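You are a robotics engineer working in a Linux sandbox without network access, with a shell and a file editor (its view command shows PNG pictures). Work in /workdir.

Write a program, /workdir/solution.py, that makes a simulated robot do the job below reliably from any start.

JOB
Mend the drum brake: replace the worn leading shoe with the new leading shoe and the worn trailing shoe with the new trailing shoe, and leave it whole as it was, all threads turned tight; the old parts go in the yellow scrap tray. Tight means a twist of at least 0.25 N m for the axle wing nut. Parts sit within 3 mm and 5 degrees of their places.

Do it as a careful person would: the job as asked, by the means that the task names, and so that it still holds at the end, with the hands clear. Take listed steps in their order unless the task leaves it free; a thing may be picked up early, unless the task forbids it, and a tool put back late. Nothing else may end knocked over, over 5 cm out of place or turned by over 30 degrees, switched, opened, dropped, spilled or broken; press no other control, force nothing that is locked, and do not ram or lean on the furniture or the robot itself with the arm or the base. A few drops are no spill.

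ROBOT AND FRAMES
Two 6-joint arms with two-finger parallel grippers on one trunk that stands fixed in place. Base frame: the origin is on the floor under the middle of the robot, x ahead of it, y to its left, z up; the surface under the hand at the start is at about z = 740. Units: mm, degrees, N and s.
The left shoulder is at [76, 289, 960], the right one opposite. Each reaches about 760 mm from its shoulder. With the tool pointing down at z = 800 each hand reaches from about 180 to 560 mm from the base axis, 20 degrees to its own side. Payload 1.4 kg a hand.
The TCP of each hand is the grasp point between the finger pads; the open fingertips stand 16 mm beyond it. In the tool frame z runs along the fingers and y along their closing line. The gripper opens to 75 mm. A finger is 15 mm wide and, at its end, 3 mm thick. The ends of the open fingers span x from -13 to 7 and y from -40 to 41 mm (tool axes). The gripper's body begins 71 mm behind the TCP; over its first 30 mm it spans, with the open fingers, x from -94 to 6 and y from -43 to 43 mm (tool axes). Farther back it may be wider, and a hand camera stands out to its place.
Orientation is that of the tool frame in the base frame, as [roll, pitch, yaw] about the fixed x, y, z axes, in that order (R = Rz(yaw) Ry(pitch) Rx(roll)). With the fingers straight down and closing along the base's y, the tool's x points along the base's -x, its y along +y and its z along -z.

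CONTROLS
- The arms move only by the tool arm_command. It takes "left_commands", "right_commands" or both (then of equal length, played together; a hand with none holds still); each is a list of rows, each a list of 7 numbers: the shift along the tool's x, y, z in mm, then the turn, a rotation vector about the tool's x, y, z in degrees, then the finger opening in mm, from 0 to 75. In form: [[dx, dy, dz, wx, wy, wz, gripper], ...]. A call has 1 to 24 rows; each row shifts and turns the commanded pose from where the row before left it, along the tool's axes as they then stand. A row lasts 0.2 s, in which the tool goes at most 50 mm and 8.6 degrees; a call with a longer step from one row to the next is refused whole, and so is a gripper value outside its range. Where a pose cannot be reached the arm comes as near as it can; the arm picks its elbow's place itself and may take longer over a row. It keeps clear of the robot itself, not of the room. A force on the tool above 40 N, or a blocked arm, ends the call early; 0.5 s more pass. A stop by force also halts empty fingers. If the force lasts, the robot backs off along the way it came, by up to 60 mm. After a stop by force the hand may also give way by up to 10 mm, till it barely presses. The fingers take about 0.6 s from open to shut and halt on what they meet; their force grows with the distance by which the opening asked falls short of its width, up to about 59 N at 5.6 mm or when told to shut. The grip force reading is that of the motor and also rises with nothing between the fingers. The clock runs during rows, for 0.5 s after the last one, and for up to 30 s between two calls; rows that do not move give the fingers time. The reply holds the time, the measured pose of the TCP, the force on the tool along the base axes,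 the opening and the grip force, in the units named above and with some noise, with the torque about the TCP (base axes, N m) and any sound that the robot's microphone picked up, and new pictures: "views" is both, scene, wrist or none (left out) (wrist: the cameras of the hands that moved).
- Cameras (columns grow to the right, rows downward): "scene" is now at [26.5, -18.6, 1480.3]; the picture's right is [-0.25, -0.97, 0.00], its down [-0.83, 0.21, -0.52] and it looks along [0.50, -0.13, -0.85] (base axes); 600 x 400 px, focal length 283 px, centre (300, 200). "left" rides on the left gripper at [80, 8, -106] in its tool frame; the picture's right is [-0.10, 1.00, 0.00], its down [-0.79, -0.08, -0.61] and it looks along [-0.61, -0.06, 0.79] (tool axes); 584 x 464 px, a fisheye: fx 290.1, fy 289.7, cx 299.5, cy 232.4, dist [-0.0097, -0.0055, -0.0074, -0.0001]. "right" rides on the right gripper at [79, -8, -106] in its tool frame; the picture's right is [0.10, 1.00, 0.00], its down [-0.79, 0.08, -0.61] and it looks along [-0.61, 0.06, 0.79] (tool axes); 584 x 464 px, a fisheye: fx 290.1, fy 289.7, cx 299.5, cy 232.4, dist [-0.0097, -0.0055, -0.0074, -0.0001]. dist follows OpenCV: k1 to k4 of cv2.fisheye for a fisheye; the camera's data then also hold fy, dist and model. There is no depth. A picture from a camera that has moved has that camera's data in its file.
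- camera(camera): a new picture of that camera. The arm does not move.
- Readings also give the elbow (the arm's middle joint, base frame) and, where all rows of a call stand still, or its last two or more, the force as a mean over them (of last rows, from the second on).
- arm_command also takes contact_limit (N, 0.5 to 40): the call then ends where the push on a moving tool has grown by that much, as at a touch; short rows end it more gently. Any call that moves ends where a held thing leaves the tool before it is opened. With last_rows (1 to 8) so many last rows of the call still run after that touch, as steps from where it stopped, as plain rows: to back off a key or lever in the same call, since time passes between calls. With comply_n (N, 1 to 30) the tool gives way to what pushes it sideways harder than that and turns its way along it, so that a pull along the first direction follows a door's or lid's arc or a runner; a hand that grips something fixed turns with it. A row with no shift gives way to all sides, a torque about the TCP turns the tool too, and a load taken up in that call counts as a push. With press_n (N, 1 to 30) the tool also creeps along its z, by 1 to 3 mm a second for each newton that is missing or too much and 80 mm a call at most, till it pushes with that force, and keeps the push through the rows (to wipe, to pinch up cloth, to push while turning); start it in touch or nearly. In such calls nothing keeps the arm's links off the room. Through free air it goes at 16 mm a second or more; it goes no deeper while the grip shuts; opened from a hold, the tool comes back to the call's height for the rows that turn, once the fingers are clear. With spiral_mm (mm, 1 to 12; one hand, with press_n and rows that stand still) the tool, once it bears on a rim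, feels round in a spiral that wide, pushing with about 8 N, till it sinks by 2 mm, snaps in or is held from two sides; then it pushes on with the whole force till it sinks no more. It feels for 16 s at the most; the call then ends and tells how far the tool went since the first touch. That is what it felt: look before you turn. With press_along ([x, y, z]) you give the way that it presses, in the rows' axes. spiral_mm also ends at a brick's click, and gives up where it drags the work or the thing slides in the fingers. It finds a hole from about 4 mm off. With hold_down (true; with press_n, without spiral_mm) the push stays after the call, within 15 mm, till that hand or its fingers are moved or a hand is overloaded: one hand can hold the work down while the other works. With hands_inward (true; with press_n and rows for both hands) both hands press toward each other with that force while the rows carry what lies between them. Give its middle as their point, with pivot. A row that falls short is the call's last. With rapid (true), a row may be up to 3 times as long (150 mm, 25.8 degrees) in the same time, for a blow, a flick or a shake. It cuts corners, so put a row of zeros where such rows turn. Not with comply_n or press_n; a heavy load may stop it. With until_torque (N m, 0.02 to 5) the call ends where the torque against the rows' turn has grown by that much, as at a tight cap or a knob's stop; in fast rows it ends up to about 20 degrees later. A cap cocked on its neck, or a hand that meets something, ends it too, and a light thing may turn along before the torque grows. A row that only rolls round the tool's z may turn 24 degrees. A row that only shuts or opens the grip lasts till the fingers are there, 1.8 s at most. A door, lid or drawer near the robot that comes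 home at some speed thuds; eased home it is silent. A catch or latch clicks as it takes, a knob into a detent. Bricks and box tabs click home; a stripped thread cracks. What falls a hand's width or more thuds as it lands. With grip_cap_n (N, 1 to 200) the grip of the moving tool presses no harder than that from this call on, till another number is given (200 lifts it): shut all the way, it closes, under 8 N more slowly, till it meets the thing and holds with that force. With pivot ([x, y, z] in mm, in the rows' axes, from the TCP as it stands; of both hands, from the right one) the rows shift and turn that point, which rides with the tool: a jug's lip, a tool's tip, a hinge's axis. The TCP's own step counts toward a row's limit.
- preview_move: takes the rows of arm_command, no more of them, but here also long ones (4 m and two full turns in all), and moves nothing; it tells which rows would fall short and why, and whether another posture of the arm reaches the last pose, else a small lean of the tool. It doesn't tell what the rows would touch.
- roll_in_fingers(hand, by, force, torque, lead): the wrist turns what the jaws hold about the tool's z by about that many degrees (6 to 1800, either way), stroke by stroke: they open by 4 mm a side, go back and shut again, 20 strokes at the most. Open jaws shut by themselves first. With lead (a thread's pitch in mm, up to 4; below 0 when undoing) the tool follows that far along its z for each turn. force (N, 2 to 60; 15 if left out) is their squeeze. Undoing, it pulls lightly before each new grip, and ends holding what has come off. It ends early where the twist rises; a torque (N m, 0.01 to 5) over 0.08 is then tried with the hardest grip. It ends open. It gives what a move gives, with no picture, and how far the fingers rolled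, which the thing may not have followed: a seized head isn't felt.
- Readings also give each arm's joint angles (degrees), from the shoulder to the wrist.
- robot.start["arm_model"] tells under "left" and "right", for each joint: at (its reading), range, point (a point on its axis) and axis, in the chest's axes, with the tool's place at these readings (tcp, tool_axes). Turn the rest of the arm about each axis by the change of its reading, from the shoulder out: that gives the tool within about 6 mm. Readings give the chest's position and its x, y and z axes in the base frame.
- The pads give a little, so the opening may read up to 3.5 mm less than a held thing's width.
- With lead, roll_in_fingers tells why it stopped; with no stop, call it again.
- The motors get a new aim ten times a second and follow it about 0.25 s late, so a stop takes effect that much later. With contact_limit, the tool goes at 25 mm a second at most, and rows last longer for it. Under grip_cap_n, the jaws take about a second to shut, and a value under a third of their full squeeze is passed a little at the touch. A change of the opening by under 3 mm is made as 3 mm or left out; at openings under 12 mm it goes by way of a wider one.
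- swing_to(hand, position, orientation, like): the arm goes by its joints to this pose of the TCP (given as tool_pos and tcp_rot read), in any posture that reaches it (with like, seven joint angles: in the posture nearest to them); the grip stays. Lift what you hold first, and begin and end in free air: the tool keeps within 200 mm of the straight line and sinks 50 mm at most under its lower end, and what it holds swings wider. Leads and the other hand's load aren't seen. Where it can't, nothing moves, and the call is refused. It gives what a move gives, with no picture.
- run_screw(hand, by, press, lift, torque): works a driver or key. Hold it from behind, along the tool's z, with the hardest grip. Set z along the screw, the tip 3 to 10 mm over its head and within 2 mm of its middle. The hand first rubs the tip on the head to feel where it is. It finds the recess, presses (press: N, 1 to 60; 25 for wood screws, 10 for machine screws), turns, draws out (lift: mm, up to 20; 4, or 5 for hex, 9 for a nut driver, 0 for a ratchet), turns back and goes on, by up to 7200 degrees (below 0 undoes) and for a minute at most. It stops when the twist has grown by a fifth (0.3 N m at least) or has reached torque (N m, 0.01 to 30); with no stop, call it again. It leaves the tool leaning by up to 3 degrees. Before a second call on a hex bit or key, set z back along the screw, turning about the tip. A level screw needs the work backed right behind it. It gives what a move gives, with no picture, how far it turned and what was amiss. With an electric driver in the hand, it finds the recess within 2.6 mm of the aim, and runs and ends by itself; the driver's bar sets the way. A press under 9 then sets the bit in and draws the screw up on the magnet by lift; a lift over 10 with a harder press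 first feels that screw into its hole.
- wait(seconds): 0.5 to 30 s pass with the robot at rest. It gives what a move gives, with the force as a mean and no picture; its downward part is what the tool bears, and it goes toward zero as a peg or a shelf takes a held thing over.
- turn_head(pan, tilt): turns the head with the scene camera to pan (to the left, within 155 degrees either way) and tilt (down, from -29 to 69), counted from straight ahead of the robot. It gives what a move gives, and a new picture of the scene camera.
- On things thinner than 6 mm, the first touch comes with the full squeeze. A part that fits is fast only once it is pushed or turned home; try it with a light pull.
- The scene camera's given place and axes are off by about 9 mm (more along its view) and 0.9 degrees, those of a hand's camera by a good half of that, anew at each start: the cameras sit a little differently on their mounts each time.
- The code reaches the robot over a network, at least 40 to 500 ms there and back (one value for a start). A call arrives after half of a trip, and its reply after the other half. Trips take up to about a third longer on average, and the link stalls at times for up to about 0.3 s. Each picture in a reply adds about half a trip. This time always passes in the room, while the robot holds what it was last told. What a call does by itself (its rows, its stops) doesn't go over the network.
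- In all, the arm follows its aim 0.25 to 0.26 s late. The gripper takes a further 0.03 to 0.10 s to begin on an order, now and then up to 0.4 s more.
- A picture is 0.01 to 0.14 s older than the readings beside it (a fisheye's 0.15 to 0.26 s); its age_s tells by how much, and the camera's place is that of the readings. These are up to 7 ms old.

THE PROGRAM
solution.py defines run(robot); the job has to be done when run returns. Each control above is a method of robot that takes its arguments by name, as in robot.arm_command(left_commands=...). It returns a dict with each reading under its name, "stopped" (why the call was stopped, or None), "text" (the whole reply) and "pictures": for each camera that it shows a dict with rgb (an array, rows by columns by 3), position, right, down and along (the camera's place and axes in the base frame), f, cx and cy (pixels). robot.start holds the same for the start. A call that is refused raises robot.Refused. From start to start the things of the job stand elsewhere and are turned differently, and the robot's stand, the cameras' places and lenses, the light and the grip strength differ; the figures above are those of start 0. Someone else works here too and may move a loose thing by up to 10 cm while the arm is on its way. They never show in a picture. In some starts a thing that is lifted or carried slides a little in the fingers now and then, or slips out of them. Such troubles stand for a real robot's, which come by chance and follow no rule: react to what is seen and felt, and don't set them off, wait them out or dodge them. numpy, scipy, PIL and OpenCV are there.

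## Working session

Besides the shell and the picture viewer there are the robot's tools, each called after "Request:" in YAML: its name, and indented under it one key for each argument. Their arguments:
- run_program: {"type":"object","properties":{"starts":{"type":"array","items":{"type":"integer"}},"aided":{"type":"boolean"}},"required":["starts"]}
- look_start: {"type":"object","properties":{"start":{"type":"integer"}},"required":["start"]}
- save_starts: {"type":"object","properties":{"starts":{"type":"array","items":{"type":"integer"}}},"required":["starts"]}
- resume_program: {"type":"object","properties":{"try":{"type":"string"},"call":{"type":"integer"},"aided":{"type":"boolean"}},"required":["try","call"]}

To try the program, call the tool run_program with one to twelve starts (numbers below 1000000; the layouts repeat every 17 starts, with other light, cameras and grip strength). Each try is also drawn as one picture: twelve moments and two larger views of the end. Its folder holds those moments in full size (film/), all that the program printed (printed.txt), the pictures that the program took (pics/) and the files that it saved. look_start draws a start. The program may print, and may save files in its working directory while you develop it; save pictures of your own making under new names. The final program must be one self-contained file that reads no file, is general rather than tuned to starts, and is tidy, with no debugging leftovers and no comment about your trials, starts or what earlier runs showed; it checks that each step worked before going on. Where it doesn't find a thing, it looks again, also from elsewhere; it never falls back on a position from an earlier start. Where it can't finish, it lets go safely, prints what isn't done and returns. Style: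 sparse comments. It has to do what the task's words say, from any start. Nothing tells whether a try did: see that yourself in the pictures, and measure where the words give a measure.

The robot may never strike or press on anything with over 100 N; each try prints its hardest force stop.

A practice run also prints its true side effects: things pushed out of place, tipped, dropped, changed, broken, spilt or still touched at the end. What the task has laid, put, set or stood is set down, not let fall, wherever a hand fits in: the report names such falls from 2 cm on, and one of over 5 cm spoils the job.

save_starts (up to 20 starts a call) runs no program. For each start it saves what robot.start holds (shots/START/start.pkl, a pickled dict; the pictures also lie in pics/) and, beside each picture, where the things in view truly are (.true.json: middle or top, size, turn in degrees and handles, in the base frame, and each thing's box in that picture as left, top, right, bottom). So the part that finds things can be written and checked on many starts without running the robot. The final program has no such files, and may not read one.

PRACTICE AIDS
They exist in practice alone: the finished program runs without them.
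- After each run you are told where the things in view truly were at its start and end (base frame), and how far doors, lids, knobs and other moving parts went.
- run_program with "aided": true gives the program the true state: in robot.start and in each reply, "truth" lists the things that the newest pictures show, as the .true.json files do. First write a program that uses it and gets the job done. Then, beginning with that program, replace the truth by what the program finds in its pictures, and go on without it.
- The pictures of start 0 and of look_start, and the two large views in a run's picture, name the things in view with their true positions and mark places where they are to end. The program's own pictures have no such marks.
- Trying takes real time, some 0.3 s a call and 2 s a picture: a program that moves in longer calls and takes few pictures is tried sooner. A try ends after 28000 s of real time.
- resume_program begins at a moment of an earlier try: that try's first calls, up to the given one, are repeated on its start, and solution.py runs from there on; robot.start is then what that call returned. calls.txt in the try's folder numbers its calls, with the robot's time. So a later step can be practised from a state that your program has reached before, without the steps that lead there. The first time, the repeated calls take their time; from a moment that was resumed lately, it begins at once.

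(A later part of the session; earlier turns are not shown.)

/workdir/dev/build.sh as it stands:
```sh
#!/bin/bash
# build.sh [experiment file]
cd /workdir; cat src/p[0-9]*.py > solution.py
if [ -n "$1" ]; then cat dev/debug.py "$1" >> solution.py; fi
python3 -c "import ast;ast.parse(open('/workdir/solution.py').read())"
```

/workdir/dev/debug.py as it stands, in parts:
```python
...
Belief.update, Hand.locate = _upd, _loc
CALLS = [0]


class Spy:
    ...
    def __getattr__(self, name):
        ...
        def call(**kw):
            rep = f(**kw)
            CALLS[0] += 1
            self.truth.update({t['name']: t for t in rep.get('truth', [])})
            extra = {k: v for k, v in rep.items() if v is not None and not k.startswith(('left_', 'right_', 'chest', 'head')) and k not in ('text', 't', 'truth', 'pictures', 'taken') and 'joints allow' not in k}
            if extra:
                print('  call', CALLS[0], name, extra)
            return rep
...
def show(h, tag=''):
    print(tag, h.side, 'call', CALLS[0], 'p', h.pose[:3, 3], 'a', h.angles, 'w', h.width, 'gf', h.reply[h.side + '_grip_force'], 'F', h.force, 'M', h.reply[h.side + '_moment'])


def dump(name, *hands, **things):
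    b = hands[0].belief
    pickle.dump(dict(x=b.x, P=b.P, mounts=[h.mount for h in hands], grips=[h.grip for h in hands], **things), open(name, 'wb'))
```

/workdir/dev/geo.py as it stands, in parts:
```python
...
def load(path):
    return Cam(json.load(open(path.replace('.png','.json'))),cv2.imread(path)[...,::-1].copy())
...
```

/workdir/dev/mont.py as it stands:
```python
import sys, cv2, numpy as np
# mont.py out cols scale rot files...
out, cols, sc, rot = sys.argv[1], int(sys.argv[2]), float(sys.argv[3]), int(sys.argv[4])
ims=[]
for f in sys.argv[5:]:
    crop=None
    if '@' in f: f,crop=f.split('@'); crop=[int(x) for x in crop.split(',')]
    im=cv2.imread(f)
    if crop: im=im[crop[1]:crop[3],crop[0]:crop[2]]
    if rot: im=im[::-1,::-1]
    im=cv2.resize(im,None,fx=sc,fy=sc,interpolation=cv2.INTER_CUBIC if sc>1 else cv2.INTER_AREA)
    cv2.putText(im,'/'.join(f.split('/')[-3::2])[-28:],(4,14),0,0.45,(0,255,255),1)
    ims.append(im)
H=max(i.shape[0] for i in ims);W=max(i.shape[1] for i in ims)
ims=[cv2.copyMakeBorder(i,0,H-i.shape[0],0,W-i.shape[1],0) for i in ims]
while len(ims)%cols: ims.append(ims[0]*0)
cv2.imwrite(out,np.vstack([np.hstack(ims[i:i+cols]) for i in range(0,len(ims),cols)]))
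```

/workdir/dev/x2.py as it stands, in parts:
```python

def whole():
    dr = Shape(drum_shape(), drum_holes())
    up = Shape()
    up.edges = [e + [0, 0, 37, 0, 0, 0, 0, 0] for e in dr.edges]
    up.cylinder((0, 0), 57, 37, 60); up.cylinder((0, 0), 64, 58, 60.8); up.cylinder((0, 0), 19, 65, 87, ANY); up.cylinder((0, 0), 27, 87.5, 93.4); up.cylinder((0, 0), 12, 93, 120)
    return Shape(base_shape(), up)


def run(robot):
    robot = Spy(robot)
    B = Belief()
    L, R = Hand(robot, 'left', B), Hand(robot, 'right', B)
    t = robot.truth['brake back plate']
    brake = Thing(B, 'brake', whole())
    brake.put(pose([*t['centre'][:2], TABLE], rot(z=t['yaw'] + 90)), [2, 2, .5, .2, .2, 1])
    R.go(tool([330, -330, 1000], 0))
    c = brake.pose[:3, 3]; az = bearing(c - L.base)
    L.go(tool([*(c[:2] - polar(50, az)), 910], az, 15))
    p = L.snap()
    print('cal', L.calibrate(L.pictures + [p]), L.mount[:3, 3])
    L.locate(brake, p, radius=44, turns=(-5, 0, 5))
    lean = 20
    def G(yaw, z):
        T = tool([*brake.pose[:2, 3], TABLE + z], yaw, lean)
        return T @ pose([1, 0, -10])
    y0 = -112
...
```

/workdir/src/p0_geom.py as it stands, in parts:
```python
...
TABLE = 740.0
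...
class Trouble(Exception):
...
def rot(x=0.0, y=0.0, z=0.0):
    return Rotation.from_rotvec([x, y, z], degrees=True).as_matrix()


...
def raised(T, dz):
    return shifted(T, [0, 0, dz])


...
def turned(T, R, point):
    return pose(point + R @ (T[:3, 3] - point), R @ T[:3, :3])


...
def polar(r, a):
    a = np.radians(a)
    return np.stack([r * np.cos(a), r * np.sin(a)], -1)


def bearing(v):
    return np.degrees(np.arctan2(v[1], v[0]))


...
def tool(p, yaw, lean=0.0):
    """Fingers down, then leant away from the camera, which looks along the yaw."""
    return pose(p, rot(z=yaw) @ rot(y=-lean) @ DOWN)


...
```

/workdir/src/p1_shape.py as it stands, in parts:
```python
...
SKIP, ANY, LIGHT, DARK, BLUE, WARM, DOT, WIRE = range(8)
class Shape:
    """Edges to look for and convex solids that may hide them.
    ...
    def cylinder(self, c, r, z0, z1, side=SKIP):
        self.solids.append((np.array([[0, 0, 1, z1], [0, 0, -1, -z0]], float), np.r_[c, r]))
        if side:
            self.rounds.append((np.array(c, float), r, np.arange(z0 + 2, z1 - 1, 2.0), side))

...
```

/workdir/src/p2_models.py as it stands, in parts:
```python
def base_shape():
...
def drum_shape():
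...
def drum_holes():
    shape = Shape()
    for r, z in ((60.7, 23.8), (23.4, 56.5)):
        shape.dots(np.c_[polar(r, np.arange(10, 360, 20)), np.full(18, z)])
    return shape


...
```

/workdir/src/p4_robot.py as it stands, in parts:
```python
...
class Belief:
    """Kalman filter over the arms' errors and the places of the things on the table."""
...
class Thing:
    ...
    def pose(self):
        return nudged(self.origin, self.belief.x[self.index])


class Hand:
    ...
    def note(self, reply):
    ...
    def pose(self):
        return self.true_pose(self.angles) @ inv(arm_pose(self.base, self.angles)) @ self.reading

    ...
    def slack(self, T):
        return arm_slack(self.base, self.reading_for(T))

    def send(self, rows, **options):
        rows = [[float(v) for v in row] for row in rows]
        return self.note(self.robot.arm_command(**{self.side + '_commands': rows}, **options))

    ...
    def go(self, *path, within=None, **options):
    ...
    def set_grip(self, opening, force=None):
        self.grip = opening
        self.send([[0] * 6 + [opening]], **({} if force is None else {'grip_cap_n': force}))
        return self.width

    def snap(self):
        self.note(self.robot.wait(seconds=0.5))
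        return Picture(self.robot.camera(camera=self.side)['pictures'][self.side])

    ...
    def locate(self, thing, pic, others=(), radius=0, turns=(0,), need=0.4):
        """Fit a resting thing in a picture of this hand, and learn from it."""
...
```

```bash
cd /workdir; grep -E "STROKE|slack|cal|reach" runs/008_start8/printed.txt | grep -v "^  see\|call [0-9]* p " | cut -c1-220 | head -60; sed -n 1,30p runs/008_start8/printed.txt | cut -c1-200
```

```text
cal 0.9872881355932204 [  80.2    7.1 -106. ]
slack [-1, 10, 21, 30, 36, 38, 37, 33, 26, 16, 5, -7] [-11, 2, 14, 22, 28, 31, 30, 26, 19, 9, -3, -21]
STROKE 0 {'name': 'axle wing nut', 'centre': [485.0, 77.0, 850.0], 'size': [48.0, 19.0, 24.0], 'yaw': 82.0, 'tilt': 0, 'foot_top_z': [838.0, 862.0]} [485.0, 77.0, 798.0] -90.0
  call 25 arm_command {'left hand out of reach, approached as far as the arm can': 'row 1 (row 1: joint 4 at its end (1 is at the shoulder); short by 18.0 mm and 1.0 degrees)'}
  call 28 arm_command {'left hand out of reach, approached as far as the arm can': 'row 23 (row 23: joint 4 at its end (1 is at the shoulder); short by 3.0 mm and 6.0 degrees)'}
  call 40 arm_command {'left hand out of reach, approached as far as the arm can': 'row 7 (row 7: joint 4 at its end (1 is at the shoulder); short by 2.0 mm and 5.0 degrees)'}
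STROKE 1 {'name': 'axle wing nut', 'centre': [485.0, 77.0, 850.0], 'size': [48.0, 19.0, 24.0], 'yaw': -104.0, 'tilt': 0, 'foot_top_z': [838.0, 862.0]} [485.0, 77.0, 798.0] -90.0
  call 44 arm_command {'left hand out of reach, approached as far as the arm can': 'row 1 (row 1: joint 4 at its end (1 is at the shoulder); short by 18.0 mm and 4.0 degrees)'}
  call 47 arm_command {'left hand out of reach, approached as far as the arm can': 'row 23 (row 23: joint 4 at its end (1 is at the shoulder); short by 3.0 mm and 7.0 degrees)'}
STROKE 2 {'name': 'axle wing nut', 'centre': [485.0, 77.0, 851.0], 'size': [48.0, 19.0, 24.0], 'yaw': 77.0, 'tilt': 0, 'foot_top_z': [839.0, 863.0]} [485.0, 77.0, 798.0] -90.0
  call 63 arm_command {'left hand out of reach, approached as far as the arm can': 'row 1 (row 1: joint 4 at its end (1 is at the shoulder); short by 10.0 mm and 1.0 degrees)'}
  call 66 arm_command {'left hand out of reach, approached as far as the arm can': 'row 23 (row 23: joint 4 at its end (1 is at the shoulder); short by 3.0 mm and 5.0 degrees)'}
STROKE 3 {'name': 'axle wing nut', 'centre': [485.0, 77.0, 852.0], 'size': [48.0, 19.0, 24.0], 'yaw': -105.0, 'tilt': 0, 'foot_top_z': [840.0, 864.0]} [485.0, 77.0, 798.0] -90.0
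  call 79 arm_command {'left hand out of reach, approached as far as the arm can': 'row 1 (row 1: joint 4 at its end (1 is at the shoulder); short by 26.0 mm and 4.0 degrees)'}
  call 82 arm_command {'left hand out of reach, approached as far as the arm can': 'row 23 (row 23: joint 4 at its end (1 is at the shoulder); short by 3.0 mm and 7.0 degrees)'}
STROKE 4 {'name': 'axle wing nut', 'centre': [485.0, 77.0, 853.0], 'size': [48.0, 19.0, 24.0], 'yaw': 76.0, 'tilt': 0, 'foot_top_z': [841.0, 865.0]} [485.0, 77.0, 798.0] -90.0
  call 98 arm_command {'left hand out of reach, approached as far as the arm can': 'row 1 (row 1: joint 4 at its end (1 is at the shoulder); short by 9.0 mm and 1.0 degrees)'}
  call 101 arm_command {'left hand out of reach, approached as far as the arm can': 'row 22 (row 22: joint 4 at its end (1 is at the shoulder); short by 2.0 mm and 3.0 degrees)'}
STROKE 5 {'name': 'axle wing nut', 'centre': [485.0, 77.0, 853.0], 'size': [48.0, 19.0, 24.0], 'yaw': -106.0, 'tilt': 0, 'foot_top_z': [841.0, 865.0]} [485.0, 77.0, 798.0] -91.0
  call 114 arm_command {'left hand out of reach, approached as far as the arm can': 'row 1 (row 1: joint 4 at its end (1 is at the shoulder); short by 26.0 mm and 4.0 degrees)'}
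  call 117 arm_command {'left hand out of reach, approached as far as the arm can': 'row 23 (row 23: joint 4 at its end (1 is at the shoulder); short by 4.0 mm and 7.0 degrees)'}
STROKE 6 {'name': 'axle wing nut', 'centre': [485.0, 77.0, 854.0], 'size': [48.0, 19.0, 24.0], 'yaw': 73.0, 'tilt': 0, 'foot_top_z': [842.0, 866.0]} [485.0, 77.0, 798.0] -91.0
  call 133 arm_command {'left hand out of reach, approached as far as the arm can': 'row 1 (row 1: joint 4 at its end (1 is at the shoulder); short by 15.0 mm and 2.0 degrees)'}
  call 136 arm_command {'left hand out of reach, approached as far as the arm can': 'row 22 (row 22: joint 4 at its end (1 is at the shoulder); short by 4.0 mm and 7.0 degrees)'}
  call 147 arm_command {'left hand out of reach, approached as far as the arm can': 'row 8 (row 8: joint 4 at its end (1 is at the shoulder); short by 3.0 mm and 5.0 degrees)'}
STROKE 7 {'name': 'axle wing nut', 'centre': [485.0, 77.0, 855.0], 'size': [48.0, 19.0, 24.0], 'yaw': -108.0, 'tilt': 0, 'foot_top_z': [843.0, 867.0]} [485.0, 77.0, 798.0] -91.0
  call 151 arm_command {'left hand out of reach, approached as far as the arm can': 'row 1 (row 1: joint 4 at its end (1 is at the shoulder); short by 15.0 mm and 2.0 degrees)'}
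  call 154 arm_command {'left hand out of reach, approached as far as the arm can': 'row 22 (row 22: joint 4 at its end (1 is at the shoulder); short by 4.0 mm and 7.0 degrees)'}
STROKE 8 {'name': 'axle wing nut', 'centre': [485.0, 77.0, 856.0], 'size': [48.0, 19.0, 24.0], 'yaw': 70.0, 'tilt': 0, 'foot_top_z': [844.0, 868.0]} [485.0, 77.0, 798.0] -91.0
  call 166 arm_command {'left hand out of reach, approached as far as the arm can': 'row 1 (row 1: joint 4 at its end (1 is at the shoulder); short by 15.0 mm and 2.0 degrees)'}
  call 169 arm_command {'left hand out of reach, approached as far as the arm can': 'row 22 (row 22: joint 4 at its end (1 is at the shoulder); short by 5.0 mm and 7.0 degrees)'}
STROKE 9 {'name': 'axle wing nut', 'centre': [485.0, 77.0, 856.0], 'size': [48.0, 19.0, 24.0], 'yaw': -115.0, 'tilt': 0, 'foot_top_z': [844.0, 868.0]} [485.0, 77.0, 798.0] -91.0
  call 185 arm_command {'left hand out of reach, approached as far as the arm can': 'row 1 (row 1: joint 4 at its end (1 is at the shoulder); short by 14.0 mm and 2.0 degrees)'}
  call 188 arm_command {'left hand out of reach, approached as far as the arm can': 'row 22 (row 22: joint 4 at its end (1 is at the shoulder); short by 3.0 mm and 6.0 degrees)'}
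STROKE 10 {'name': 'axle wing nut', 'centre': [485.0, 77.0, 857.0], 'size': [48.0, 19.0, 24.0], 'yaw': 57.0, 'tilt': 0, 'foot_top_z': [845.0, 869.0]} [485.0, 77.0, 798.0] -91.0
  call 204 arm_command {'left hand out of reach, approached as far as the arm can': 'row 1 (row 1: joint 4 at its end (1 is at the shoulder); short by 14.0 mm and 2.0 degrees)'}
  call 207 arm_command {'left hand out of reach, approached as far as the arm can': 'row 22 (row 22: joint 4 at its end (1 is at the shoulder); short by 4.0 mm and 7.0 degrees)'}
  call 212 arm_command {'left hand out of reach, approached as far as the arm can': 'row 1 (row 1: joint 4 at its end (1 is at the shoulder); short by 3.0 mm and 1.0 degrees)'}
STROKE 11 {'name': 'axle wing nut', 'centre': [485.0, 77.0, 858.0], 'size': [48.0, 19.0, 24.0], 'yaw': -131.0, 'tilt': 0, 'foot_top_z': [846.0, 870.0]} [485.0, 77.0, 798.0] -91.0
  call 221 arm_command {'left hand out of reach, approached as far as the arm can': 'row 1 (row 1: joint 4 at its end (1 is at the shoulder); short by 26.0 mm and 5.0 degrees)'}
cal 0.9872881355932204 [  80.2    7.1 -106. ]
  see 1 left brake sup 0.85 n 375 inn [-12.7  17.3 -11.7   2.8   5.   -1.2] at [486.6  77.  740. ] -0.4 call 4
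slack [-1, 10, 21, 30, 36, 38, 37, 33, 26, 16, 5, -7] [-11, 2, 14, 22, 28, 31, 30, 26, 19, 9, -3, -21]
  see 2 left brake sup 0.91 n 330 inn [ 3.2  0.2  3.4 -0.   0.2  0.2] at [487.8  76.2 740. ] 0.3 call 7
  see 3 left brake sup 0.83 n 292 inn [-3.1 -4.3  4.  -0.7  2.3  0.1] at [489.6  75.2 740. ] 0.4 call 11
gripped left call 17 p [492.4  79.  860.2] a [-24.   62.1  85.5 184.7  20.7 -89.1] w 17.8 gf 42.3 F [-0.7 -0.1  0.1] M [0.0, -0.09, 0.08]
45 left call 18 p [491.2  75.7 864.2] a [-24.6  49.1  96.5 169.2  14.9 -42.5] w 17.5 gf 40.4 F [ 2.4 -1.   1.7] M [0.04, -0.14, -0.08]
90 left call 19 p [485.   77.2 857.8] a [-26.3  46.6 100.  165.9  -0.6   2.8] w 17.5 gf 40.8 F [-1.9 -0.4 -0.3] M [0.13, -0.07, -0.04]
135 left call 20 p [485.4  73.9 858.5] a [-28.2  50.2  96.5 172.5 -15.3  48.1] w 17.5 gf 40.4 F [-6.3  3.4  0.5] M [-0.07, -0.15, -0.09]
180 left call 21 p [490.8  73.2 861.8] a [-28.5  60.7  86.4 186.  -20.   95.6] w 17.5 gf 41.9 F [ 5.6 -3.8  5.4] M [0.13, 0.28, -0.03]
  see 4 left brake sup 0.83 n 318 inn [-0.3  2.8 -0.3  0.7  0.6 -0.3] at [489.7  75.2 740. ] 0.4 call 23
STROKE 0 {'name': 'axle wing nut', 'centre': [485.0, 77.0, 850.0], 'size': [48.0, 19.0, 24.0], 'yaw': 82.0, 'tilt': 0, 'foot_top_z': [838.0, 862.0]} [485.0, 77.0, 798.0] -90.0
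  call 25 arm_command {'left hand out of reach, approached as far as the arm can': 'row 1 (row 1: joint 4 at its end (1 is at the shoulder); short by 18.0 mm and 1.0 degrees)'}
  call 28 arm_command {'left hand out of reach, approached as far as the arm can': 'row 23 (row 23: joint 4 at its end (1 is at the shoulder); short by 3.0 mm and 6.0 degrees)'}
  see 5 left brake sup 0.79 n 289 inn [-0.9 -1.3  1.3  0.1  0.5 -0. ] at [489.8  75.1 740. ] 0.4 call 30
gripped left call 36 p [492.6  79.3 857.7] a [-24.   62.5  85.5 184.8  20.5 -89.6] w 17.5 gf 40.9 F [-0.5  0.1 -0. ] M [0.04, 0.06, 0.02]
45 left call 37 p [489.7  78.1 859.9] a [-24.4  49.8  96.6 170.1  15.1 -43.2] w 17.5 gf 40.6 F [-2.8  1.   0. ] M [-0.05, -0.19, -0.05]
90 left call 38 p [482.5  77.  855.1] a [-26.5  47.2  99.8 166.7  -1.    3. ] w 17.5 gf 40.5 F [ 0.   0.3 -0.9] M [0.1, 0.03, -0.06]
135 left call 39 p [484.8  75.3 856.5] a [-27.9  51.   96.1 173.1 -14.9  48. ] w 17.5 gf 41.0 F [ 3.  -2.3 -3.5] M [-0.05, -0.12, -0.11]
  call 40 arm_command {'left hand out of reach, approached as far as the arm can': 'row 7 (row 7: joint 4 at its end (1 is at the shoulder); short by 2.0 mm and 5.0 degrees)'}
180 left call 40 p [488.5  70.5 858.6] a [-28.9  63.2  84.6 186.1 -20.2  89.9] w 17.5 gf 40.5 F [ 8.  -4.6  1.5] M [0.04, 0.3, -0.02]
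  see 6 left brake sup 0.82 n 318 inn [ 0.6  0.2 -0.4  0.1 -0.1 -0.2] at [489.8  75.1 740. ] 0.4 call 42
STROKE 1 {'name': 'axle wing nut', 'centre': [485.0, 77.0, 850.0], 'size': [48.0, 19.0, 24.0], 'yaw': -104.0, 'tilt': 0, 'foot_top_z': [838.0, 862.0]} [485.0, 77.0, 798.0] -90.0
  call 44 arm_command {'left hand out of reach, approached as far as the arm can': 'row 1 (row 1: joint 4 at its end (1 is at the shoulder); short by 18.0 mm and 4.0 degrees)'}
  call 47 arm_command {'left hand out of reach, approached as far as the arm can': 'row 23 (row 23: joint 4 at its end (1 is at the shoulder); short by 3.0 mm and 7.0 degrees)'}
  see 7 left brake sup 0.79 n 285 inn [ 0.2 -0.3  0.7  0.   0.   0.2] at [489.8  75.1 740. ] 0.4 call 49
gripped left call 55 p [492.5  79.3 861.6] a [-24.   62.7  84.3 184.8  20.7 -89.9] w 17.5 gf 41.7 F [-1.   0.4 -0.2] M [0.0, 0.0, -0.03]
45 left call 56 p [489.9  77.6 865. ] a [-24.5  49.6  95.6 169.8  14.9 -42.6] w 17.5 gf 41.5 F [-6.4  1.9  0.2] M [0.01, -0.25, -0.14]
90 left call 57 p [481.5  76.9 858.5] a [-26.5  46.7  99.4 166.4  -0.7   2.5] w 17.5 gf 40.9 F [-5.8  2.5  0.7] M [0.06, -0.07, -0.09]
135 left call 58 p [482.8  73.4 859.3] a [-28.3  50.7  95.7 172.9 -15.1  47.5] w 17.5 gf 40.8 F [-5.7  3.3  0.7] M [0.0, 0.06, -0.07]
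```

```bash
cd /workdir; python3 - <<'E'
s=open('src/p4_robot.py').read()
s=s.replace('''    def send(self, rows''','''    def eased(self, T, margin=5):
        """T, leant toward the shoulder just enough to be within reach."""
        axis = np.r_[polar(1, bearing(T[:3, 3] - self.base) - 90), 0]
        for tilt in range(45):
            leant = turned(T, rot(*axis * tilt), T[:3, 3])
            if self.slack(leant) >= margin:
                return leant
        raise Trouble('a place is out of reach')

    def send(self, rows''')
open('src/p4_robot.py','w').write(s)
s=open('dev/debug.py').read()
s+='''

def whole():
    dr = Shape(drum_shape(), drum_holes())
    up = Shape()
    up.edges = [e + [0, 0, 37, 0, 0, 0, 0, 0] for e in dr.edges]
    up.cylinder((0, 0), 57, 37, 60); up.cylinder((0, 0), 64, 58, 60.8); up.cylinder((0, 0), 19, 65, 87, ANY); up.cylinder((0, 0), 27, 87.5, 93.4); up.cylinder((0, 0), 12, 93, 120)
    return Shape(base_shape(), up)


def resume(robot, path, start):
    S = pickle.load(open(path, 'rb'))
    st = pickle.load(open('/workdir/shots/%d/start.pkl' % start, 'rb'))
    robot.start = st
    B = Belief()
    L, R = Hand(robot, 'left', B), Hand(robot, 'right', B)
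    rep = robot.wait(seconds=0.5)
    brake = Thing(B, 'brake', whole())
    brake.origin = S['brake']
    for h, m, g in zip((L, R), S['mounts'], S['grips']):
        h.note(rep); h.mount, h.grip = m, g
    B.x, B.P = S['x'], S['P']
    CALLS[0] = int(path.split('/s')[-1][:-4]) + 1
    return B, L, R, brake
'''
open('dev/debug.py','w').write(s)
E
cat > dev/x3.py <<'E'


def run(robot):
    robot = Spy(robot)
    B, L, R, brake = resume(robot, '/workdir/runs/008_start8/s219.pkl', 8)
    L.set_grip(70)
    L.go(L.eased(raised(L.pose, 8)), L.eased(raised(L.pose, 16)), L.eased(raised(L.pose, 35)))
    c = brake.pose[:3, 3]; az = bearing(c - L.base)
    def tip(a, z):
        d = rot(z=az) @ [*(polar(1, a) * [22, 18.5]), 0]
        return tool(brake.pose[:3, 3] + d + [0, 0, z], az, 17) @ pose([0.7, 0, -16])
    L.go(tip(0, 150)); L.set_grip(0, 200); L.locate(brake, L.snap(), radius=10)
    n = robot.truth['axle wing nut']; print(n)
    z = n['foot_top_z'][0] - TABLE + 9
    a = n['yaw'] + 90 - az
    L.go(tip(a, z + 20)); L.go(tip(a, z), within=1.2, step=10); L.locate(brake, L.snap()); show(L)
    for k in range(9):
        L.go(*[tip(a + b, z + b / 240) for b in range(20, 361, 20)]); show(L)
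        L.locate(brake, L.snap()); n = robot.truth['axle wing nut']; print('TURN', k, n, 'want', tip(a, z + 1.5)[:3, 3])
        z = n['foot_top_z'][0] - TABLE + 9
        dump('s%d.pkl' % CALLS[0], L, R, brake=brake.origin)
        if n['tilt'] > 20: break
E
dev/build.sh dev/x3.py
```

```text
(no output)
```

Request:
resume_program:
  try: "runs/008_start8"
  call: 219
  aided: true

```text
start 8: the program ran to its end; ended at 386 s after 42 calls; force stops 0; side effects: br nut is still touched; picture: runs/009_start8/film.png
truly, at the start (base frame, mm): brake back plate middle [485.0, 77.0, 798.0], turned -90.0 degrees; new leading shoe middle [381.0, 373.0, 755.0], turned -4.0 degrees; new trailing shoe middle [475.0, 328.0, 758.0], turned 90.0 degrees; brake drum middle [485.0, 77.0, 807.0], turned -90.0 degrees; axle wing nut middle [485.0, 77.0, 849.0], turned -90.0 degrees; tray top [435.0, -164.0, 744.0], turned -107.0 degrees; yellow scrap tray middle [435.0, -164.0, 757.0], turned -107.0 degrees; brake parts board middle [545.0, 342.0, 749.0], turned -90.0 degrees
truly, at the end (base frame, mm): brake back plate middle [485.0, 77.0, 798.0], turned -90.0 degrees; new leading shoe middle [381.0, 373.0, 755.0], turned -4.0 degrees; new trailing shoe middle [475.0, 328.0, 758.0], turned 90.0 degrees; brake drum middle [485.0, 77.0, 807.0], turned -91.0 degrees; axle wing nut middle [485.0, 77.0, 858.0], turned -102.0 degrees; tray top [435.0, -164.0, 744.0], turned -107.0 degrees; yellow scrap tray middle [435.0, -164.0, 757.0], turned -107.0 degrees; brake parts board middle [545.0, 342.0, 749.0], turned -90.0 degrees; drum brake leaflet middle [825.0, 62.0, 873.0], turned -92.0 degrees
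aw': 158.0, 'tilt': 0, 'foot_top_z': [846.0, 870.0]} want [502.3  63.7 871.7]
 left call 244 p [503.5  63.3 875.9] a [-26.7  58.4  85.4 167.7   0.8  -2.4] w 0.0 gf 35.4 F [-1.9  1.5 -0.5] M [0.03, 0.03, 0.05]
  see 6 left brake FAILED at [490.1  74.9 740.1] 0.5 call 246
TURN 3 {'name': 'axle wing nut', 'centre': [485.0, 77.0, 858.0], 'size': [48.0, 19.0, 24.0], 'yaw': 153.0, 'tilt': 0, 'foot_top_z': [846.0, 870.0]} want [502.3  63.7 871.7]
 left call 247 p [474.1  71.2 866.4] a [-27.1  59.2  86.3 175.3   2.   -2.5] w 0.0 gf 35.7 F [-2.2 -0.1  2.4] M [-0.01, 0.01, 0.1]
  see 7 left brake sup 0.95 n 352 inn [-3.7  3.3 -3.3  0.2 -0.1  0.1] at [490.2  74.9 740.1] 0.3 call 249
TURN 4 {'name': 'axle wing nut', 'centre': [486.0, 77.0, 859.0], 'size': [48.0, 19.0, 24.0], 'yaw': 106.0, 'tilt': 7, 'foot_top_z': [845.0, 874.0]} want [502.4  63.7 871.7]
 left call 250 p [527.2  58.5 871.3] a [-26.3  57.7  88.6 163.3  -0.3  -2.8] w 0.0 gf 35.0 F [-4.8  1.7 -0.8] M [0.01, 0.01, 0.04]
  see 8 left brake sup 0.84 n 222 inn [-1.5 -1.4  0.1 -0.2  0.2 -0. ] at [490.3  75.  740.1] 0.0 call 252
TURN 5 {'name': 'axle wing nut', 'centre': [485.0, 77.0, 858.0], 'size': [48.0, 19.0, 24.0], 'yaw': -100.0, 'tilt': 0, 'foot_top_z': [846.0, 870.0]} want [502.5  63.7 870.7]
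 left call 253 p [499.4  79.3 871.6] a [-26.1  56.   88.9 170.5  -1.4  -2.4] w 0.0 gf 35.4 F [-3.5  3.7  0.7] M [0.11, 0.01, -0.05]
  see 9 left brake sup 0.92 n 333 inn [-2.1 -2.8 -0.1 -0.2  0.2 -0.2] at [490.2  74.8 740.1] 0.4 call 255
TURN 6 {'name': 'axle wing nut', 'centre': [485.0, 77.0, 858.0], 'size': [48.0, 19.0, 24.0], 'yaw': -95.0, 'tilt': 0, 'foot_top_z': [846.0, 870.0]} want [502.5  63.6 871.7]
 left call 256 p [507.2  49.8 873.8] a [-27.3  57.9  87.3 166.7   3.3  -1.7] w 0.0 gf 35.6 F [ 0.6 -0.5 -0.5] M [0.03, -0.06, 0.07]
  see 10 left brake sup 0.88 n 250 inn [ 0.6  3.1  0.4  0.2  0.  -0. ] at [490.3  74.8 740.1] 0.5 call 258
TURN 7 {'name': 'axle wing nut', 'centre': [485.0, 77.0, 858.0], 'size': [48.0, 19.0, 24.0], 'yaw': -109.0, 'tilt': 0, 'foot_top_z': [846.0, 870.0]} want [502.5  63.6 871.7]
 left call 259 p [502.6  72.  872.1] a [-26.3  55.9  88.9 169.3  -0.1  -3.1] w 0.0 gf 35.4 F [-3.8  2.4  0.7] M [0.07, 0.0, 0.07]
  see 11 left brake sup 0.92 n 319 inn [-0.8 -2.3 -0.5 -0.1  0.  -0.1] at [490.3  74.8 740.1] 0.6 call 261
TURN 8 {'name': 'axle wing nut', 'centre': [485.0, 77.0, 858.0], 'size': [48.0, 19.0, 24.0], 'yaw': -102.0, 'tilt': 0, 'foot_top_z': [846.0, 870.0]} want [502.5  63.5 871.7]
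```

```bash
cd /workdir; cut -c1-220 runs/009_start8/printed.txt | head -24; ls runs/009_start8/pics/*.png | tr '\n' ' '; python3 dev/mont.py /tmp/a.png 4 2 1 $(ls runs/009_start8/pics/*_left.png | tail -11 | sed 's/$/@190,120,410,340/')
```

```text
  see 1 left brake sup 0.90 n 286 inn [ 3.9 -4.2  2.4 -0.1  0.2  0.4] at [490.1  74.9 740.1] 0.5 call 226
{'name': 'axle wing nut', 'centre': [485.0, 77.0, 858.0], 'size': [48.0, 19.0, 24.0], 'yaw': -131.0, 'tilt': 0, 'foot_top_z': [846.0, 870.0]}
  see 2 left brake FAILED at [490.1  74.9 740.1] 0.5 call 234
 left call 234 p [502.6  63.1 872.6] a [-26.7  59.1  85.4 168.3   1.1  -2.5] w 0.0 gf 34.8 F [ 0.5  0.1 -0.2] M [-0.04, 0.0, 0.02]
 left call 235 p [501.7  61.2 879.8] a [-27.1  58.7  84.2 167.9   0.5  -2.1] w 0.0 gf 36.0 F [ 2.1 -1.4  0.8] M [0.07, 0.06, 0.05]
  see 3 left brake FAILED at [490.1  74.9 740.1] 0.5 call 237
TURN 0 {'name': 'axle wing nut', 'centre': [485.0, 77.0, 858.0], 'size': [48.0, 19.0, 24.0], 'yaw': -59.0, 'tilt': 0, 'foot_top_z': [846.0, 870.0]} want [502.3  63.7 871.7]
 left call 238 p [502.4  62.9 871.7] a [-26.8  59.3  85.4 168.4   0.9  -2.6] w 0.0 gf 35.7 F [ 5.1 -3.4  1.8] M [0.05, 0.05, -0.04]
  see 4 left brake FAILED at [490.1  74.9 740.1] 0.5 call 240
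TURN 1 {'name': 'axle wing nut', 'centre': [485.0, 77.0, 858.0], 'size': [48.0, 19.0, 24.0], 'yaw': 146.0, 'tilt': 0, 'foot_top_z': [846.0, 870.0]} want [502.3  63.7 871.7]
 left call 241 p [496.5  65.9 869.9] a [-26.7  59.7  85.2 170.2   1.2  -2.5] w 0.0 gf 34.9 F [ 5.7 -3.   1.5] M [0.04, 0.08, 0.06]
  see 5 left brake FAILED at [490.1  74.9 740.1] 0.5 call 243
TURN 2 {'name': 'axle wing nut', 'centre': [485.0, 77.0, 858.0], 'size': [48.0, 19.0, 24.0], 'yaw': 158.0, 'tilt': 0, 'foot_top_z': [846.0, 870.0]} want [502.3  63.7 871.7]
 left call 244 p [503.5  63.3 875.9] a [-26.7  58.4  85.4 167.7   0.8  -2.4] w 0.0 gf 35.4 F [-1.9  1.5 -0.5] M [0.03, 0.03, 0.05]
  see 6 left brake FAILED at [490.1  74.9 740.1] 0.5 call 246
TURN 3 {'name': 'axle wing nut', 'centre': [485.0, 77.0, 858.0], 'size': [48.0, 19.0, 24.0], 'yaw': 153.0, 'tilt': 0, 'foot_top_z': [846.0, 870.0]} want [502.3  63.7 871.7]
 left call 247 p [474.1  71.2 866.4] a [-27.1  59.2  86.3 175.3   2.   -2.5] w 0.0 gf 35.7 F [-2.2 -0.1  2.4] M [-0.01, 0.01, 0.1]
  see 7 left brake sup 0.95 n 352 inn [-3.7  3.3 -3.3  0.2 -0.1  0.1] at [490.2  74.9 740.1] 0.3 call 249
TURN 4 {'name': 'axle wing nut', 'centre': [486.0, 77.0, 859.0], 'size': [48.0, 19.0, 24.0], 'yaw': 106.0, 'tilt': 7, 'foot_top_z': [845.0, 874.0]} want [502.4  63.7 871.7]
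 left call 250 p [527.2  58.5 871.3] a [-26.3  57.7  88.6 163.3  -0.3  -2.8] w 0.0 gf 35.0 F [-4.8  1.7 -0.8] M [0.01, 0.01, 0.04]
  see 8 left brake sup 0.84 n 222 inn [-1.5 -1.4  0.1 -0.2  0.2 -0. ] at [490.3  75.  740.1] 0.0 call 252
TURN 5 {'name': 'axle wing nut', 'centre': [485.0, 77.0, 858.0], 'size': [48.0, 19.0, 24.0], 'yaw': -100.0, 'tilt': 0, 'foot_top_z': [846.0, 870.0]} want [502.5  63.7 870.7]
 left call 253 p [499.4  79.3 871.6] a [-26.1  56.   88.9 170.5  -1.4  -2.4] w 0.0 gf 35.4 F [-3.5  3.7  0.7] M [0.11, 0.01, -0.05]
  see 9 left brake sup 0.92 n 333 inn [-2.1 -2.8 -0.1 -0.2  0.2 -0.2] at [490.2  74.8 740.1] 0.4 call 255
runs/009_start8/pics/255_left.png runs/009_start8/pics/262_left.png runs/009_start8/pics/271_left.png runs/009_start8/pics/274_left.png runs/009_start8/pics/278_left.png runs/009_start8/pics/281_left.png runs/009_start8/pics/284_left.png runs/009_start8/pics/287_left.png runs/009_start8/pics/291_left.png runs/009_start8/pics/294_left.png runs/009_start8/pics/297_left.png runs/009_start8/pics/300_left.png 
```

View /tmp/a.png

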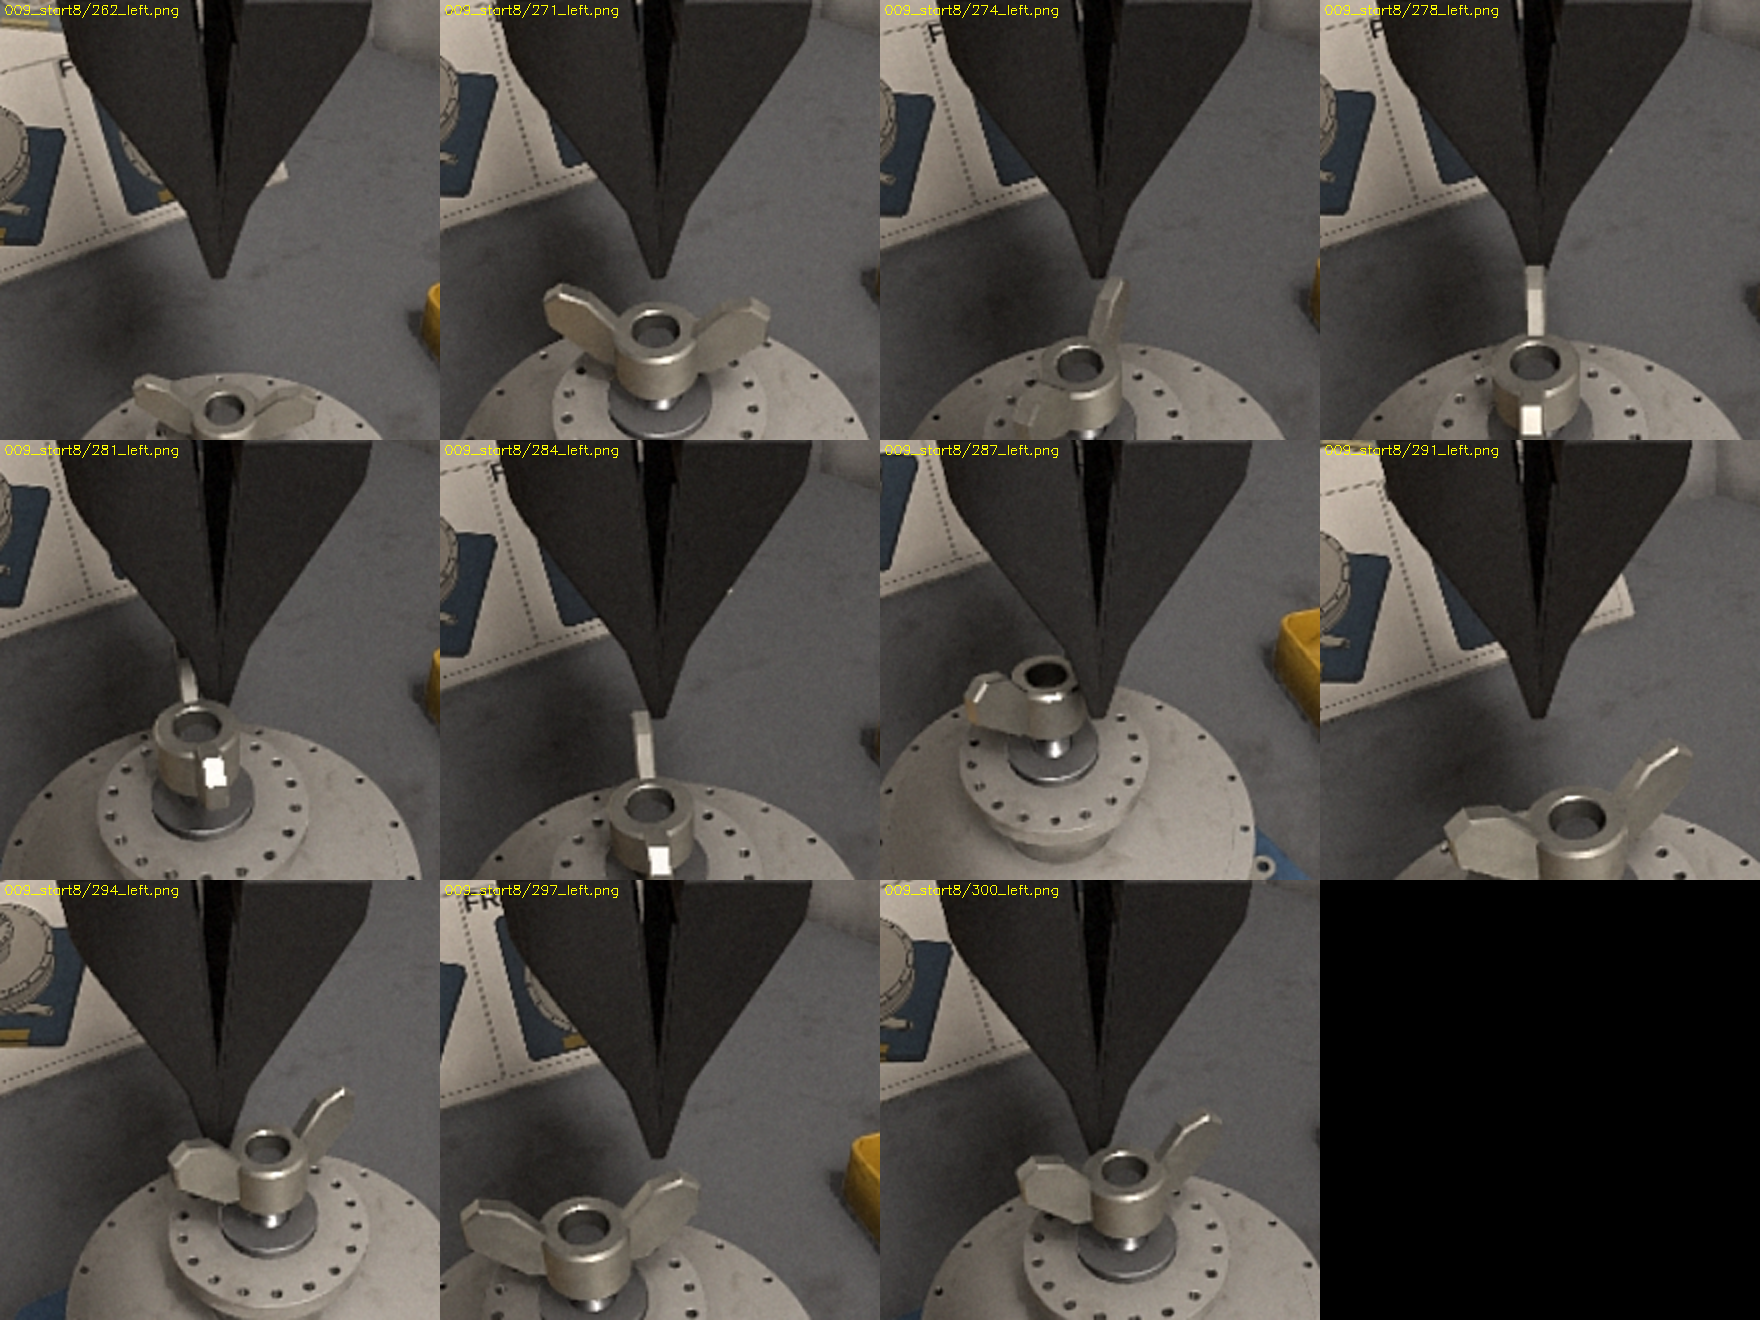

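```bash
cd /workdir; python3 - <<'E'
s=open('dev/debug.py').read()
s=s.replace('''            rep = f(**kw)
            CALLS[0] += 1
''','''            rep = f(**kw)
            CALLS[0] += 1
            LOG.append((CALLS[0], name, kw, {k: v for k, v in rep.items() if k not in ('pictures',)}))
            pickle.dump(LOG[-1], open('log.pkl', 'ab'))
''').replace('CALLS = [0]','CALLS = [0]\nLOG = []')
open('dev/debug.py','w').write(s)
E
cat > dev/x4.py <<'E'


def run(robot):
    robot = Spy(robot)
    B, L, R, brake = resume(robot, '/workdir/runs/009_start8/s261.pkl', 8)
    L.go(raised(L.pose, 35)); L.set_grip(70)
    c = brake.pose[:3, 3]; az = bearing(c - L.base)
    def G(yaw, z, lean=20):
        return tool([*brake.pose[:2, 3], TABLE + z], yaw, lean) @ pose([1, 0, -10])
    L.go(G(-85, 150)); L.locate(brake, L.snap(), radius=10); print(robot.truth['axle wing nut'])
    L.go(G(-85, 119), within=1, step=10); L.locate(brake, L.snap(), radius=10); L.go(G(-85, 119), within=1, step=10)
    L.set_grip(0, 30); show(L, 'nut'); L.snap(); print(robot.truth['axle wing nut'])
    L.go(L.eased(G(-85, 145)), step=5); show(L, 'lifted'); L.snap(); print(robot.truth['axle wing nut'])
    spot = np.array([330, 250, TABLE])
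    L.go(tool(spot + [0, 0, 150], -40, 20), tool(spot + [0, 0, 35], -20, 20)); L.snap(); print(robot.truth['axle wing nut'])
    L.go(tool(spot + [0, 0, 20], -20, 20), step=3); show(L, 'down'); L.snap(); print(robot.truth['axle wing nut'])
    L.set_grip(60); L.go(raised(L.pose, 40)); L.snap(); print(robot.truth['axle wing nut'])
    L.go(raised(L.pose, 120)); L.set_grip(75)
    L.go(G(az, 140)); L.locate(brake, L.snap(), radius=10)
    L.go(G(az, 88), within=1, step=10); L.locate(brake, L.snap()); L.go(G(az, 88), within=1, step=10)
    show(L, 'before'); L.set_grip(0, 200); show(L, 'drum'); L.snap()
    dump('s%d.pkl' % CALLS[0], L, R, brake=brake.origin)
    for z in (95, 110, 130, 150, 170, 185):
        L.go(L.eased(G(az, z)), step=5); show(L, z); L.snap(); print(robot.truth['brake drum'], robot.truth['brake back plate']['centre'])
    spot = np.array([290, 120, TABLE])
    L.go(tool(spot + [0, 0, 190], az, 20), tool(spot + [0, 0, 80], az, 20)); L.snap(); show(L, 'over'); print(robot.truth['brake drum'])
    L.go(tool(spot + [0, 0, 57], az, 20), step=3); show(L, 'down'); L.snap(); print(robot.truth['brake drum'])
    L.set_grip(75); L.go(raised(L.pose, 60)); L.snap(); print(robot.truth['brake drum'])
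    L.go(raised(L.pose, 70))
    brake.shape = base_shape()
    L.go(G(az, 140)); L.locate(brake, L.snap(), radius=10)
    dump('s%d.pkl' % CALLS[0], L, R, brake=brake.origin)
    for t in robot.truth.values(): print(t)
E
dev/build.sh dev/x4.py; tail -3 runs/009_start8/calls.txt
```

```text
259 385.0 s arm_command
260 386.1 s wait
261 386.1 s camera
```

Request:
resume_program:
  try: "runs/009_start8"
  call: 261
  aided: true

```text
start 8: the program ran to its end; ended at 481 s after 82 calls; force stops 0; side effects: none; picture: runs/010_start8/film.png
truly, at the start (base frame, mm): brake back plate middle [485.0, 77.0, 798.0], turned -90.0 degrees; new leading shoe middle [381.0, 373.0, 755.0], turned -4.0 degrees; new trailing shoe middle [475.0, 328.0, 758.0], turned 90.0 degrees; brake drum middle [485.0, 77.0, 807.0], turned -90.0 degrees; axle wing nut middle [485.0, 77.0, 849.0], turned -90.0 degrees; tray top [435.0, -164.0, 744.0], turned -107.0 degrees; yellow scrap tray middle [435.0, -164.0, 757.0], turned -107.0 degrees; brake parts board middle [545.0, 342.0, 749.0], turned -90.0 degrees
truly, at the end (base frame, mm): brake back plate middle [485.0, 77.0, 798.0], turned -90.0 degrees; new leading shoe middle [381.0, 373.0, 755.0], turned -4.0 degrees; new trailing shoe middle [475.0, 328.0, 758.0], turned 90.0 degrees; red horseshoe spring middle [488.0, 77.0, 785.0], turned -90.0 degrees; brake drum middle [287.0, 119.0, 770.0], turned -91.0 degrees; axle wing nut middle [287.0, 119.0, 812.0], turned -57.0 degrees; worn leading shoe middle [484.0, 51.0, 785.0], turned -90.0 degrees; worn trailing shoe middle [484.0, 103.0, 785.0], turned 90.0 degrees; tray top [435.0, -164.0, 744.0], turned -107.0 degrees; yellow scrap tray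 middle [435.0, -164.0, 757.0], turned -107.0 degrees; brake parts board middle [545.0, 342.0, 749.0], turned -90.0 degrees; drum brake leaflet middle [825.0, 62.0, 873.0], turned -92.0 degrees
over left call 332 p [292.4 116.3 821.4] a [-37.2  11.3 129.1 165.   -2.9   7.1] w 53.5 gf 51.6 F [-0.2 -0.1 -3.9] M [0.02, 0.02, -0.02]
{'name': 'brake drum', 'centre': [288.0, 113.0, 794.0], 'size': [128.0, 128.0, 60.0], 'yaw': -91.0, 'tilt': 2, 'foot_top_z': [761.0, 826.0]}
down left call 333 p [292.7 121.3 797.7] a [-36.5  14.9 135.  165.5  -2.8   6.4] w 53.5 gf 51.2 F [ 0.  -0.4 -1.9] M [0.08, 0.15, 0.03]
{'name': 'brake drum', 'centre': [288.0, 119.0, 771.0], 'size': [128.0, 128.0, 60.0], 'yaw': -91.0, 'tilt': 1, 'foot_top_z': [740.0, 802.0]}
{'name': 'brake drum', 'centre': [287.0, 119.0, 770.0], 'size': [128.0, 128.0, 60.0], 'yaw': -91.0, 'tilt': 0, 'foot_top_z': [740.0, 800.0]}
  see 5 left brake sup 0.94 n 174 inn [-1.   2.9  0.2  0.1  0.3  0.4] at [490.3  74.7 740. ] 0.6 call 343
{'name': 'brake back plate', 'centre': [485.0, 77.0, 798.0], 'size': [160.0, 150.0, 116.0], 'yaw': -90.0, 'tilt': 0, 'foot_top_z': [740.0, 856.0]}
{'name': 'new leading shoe', 'centre': [381.0, 373.0, 755.0], 'size': [51.0, 91.0, 18.0], 'yaw': -4.0, 'tilt': 14, 'foot_top_z': [739.0, 770.0]}
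{'name': 'new trailing shoe', 'centre': [475.0, 328.0, 758.0], 'size': [51.0, 91.0, 18.0], 'yaw': 90.0, 'tilt': 180, 'foot_top_z': [749.0, 767.0]}
{'name': 'brake drum', 'centre': [287.0, 119.0, 770.0], 'size': [128.0, 128.0, 60.0], 'yaw': -91.0, 'tilt': 0, 'foot_top_z': [740.0, 800.0]}
{'name': 'axle wing nut', 'centre': [287.0, 119.0, 812.0], 'size': [48.0, 19.0, 24.0], 'yaw': -57.0, 'tilt': 0, 'foot_top_z': [800.0, 824.0]}
{'name': 'tray', 'top': [435.0, -164.0, 744.0], 'size': [194.0, 154.0], 'yaw': -107.0}
{'name': 'yellow scrap tray', 'centre': [435.0, -164.0, 757.0], 'size': [200.0, 160.0, 35.0], 'yaw': -107.0, 'tilt': 0, 'foot_top_z': [740.0, 775.0]}
{'name': 'brake parts board', 'centre': [545.0, 342.0, 749.0], 'size': [300.0, 300.0, 19.0], 'yaw': -90.0, 'tilt': 0, 'foot_top_z': [740.0, 759.0]}
{'name': 'drum brake leaflet', 'centre': [825.0, 62.0, 873.0], 'size': [420.0, 193.0, 265.0], 'yaw': -92.0, 'tilt': 0, 'foot_top_z': [740.0, 1005.0]}
{'name': 'worn trailing shoe', 'centre': [484.0, 103.0, 785.0], 'size': [51.0, 91.0, 18.0], 'yaw': 90.0, 'tilt': 180, 'foot_top_z': [776.0, 794.0]}
{'name': 'worn leading shoe', 'centre': [484.0, 51.0, 785.0], 'size': [51.0, 91.0, 18.0], 'yaw': -90.0, 'tilt': 0, 'foot_top_z': [776.0, 794.0]}
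{'name': 'red horseshoe spring', 'centre': [488.0, 77.0, 785.0], 'size': [65.0, 40.0, 11.0], 'yaw': -90.0, 'tilt': 0, 'foot_top_z': [780.0, 791.0]}
```

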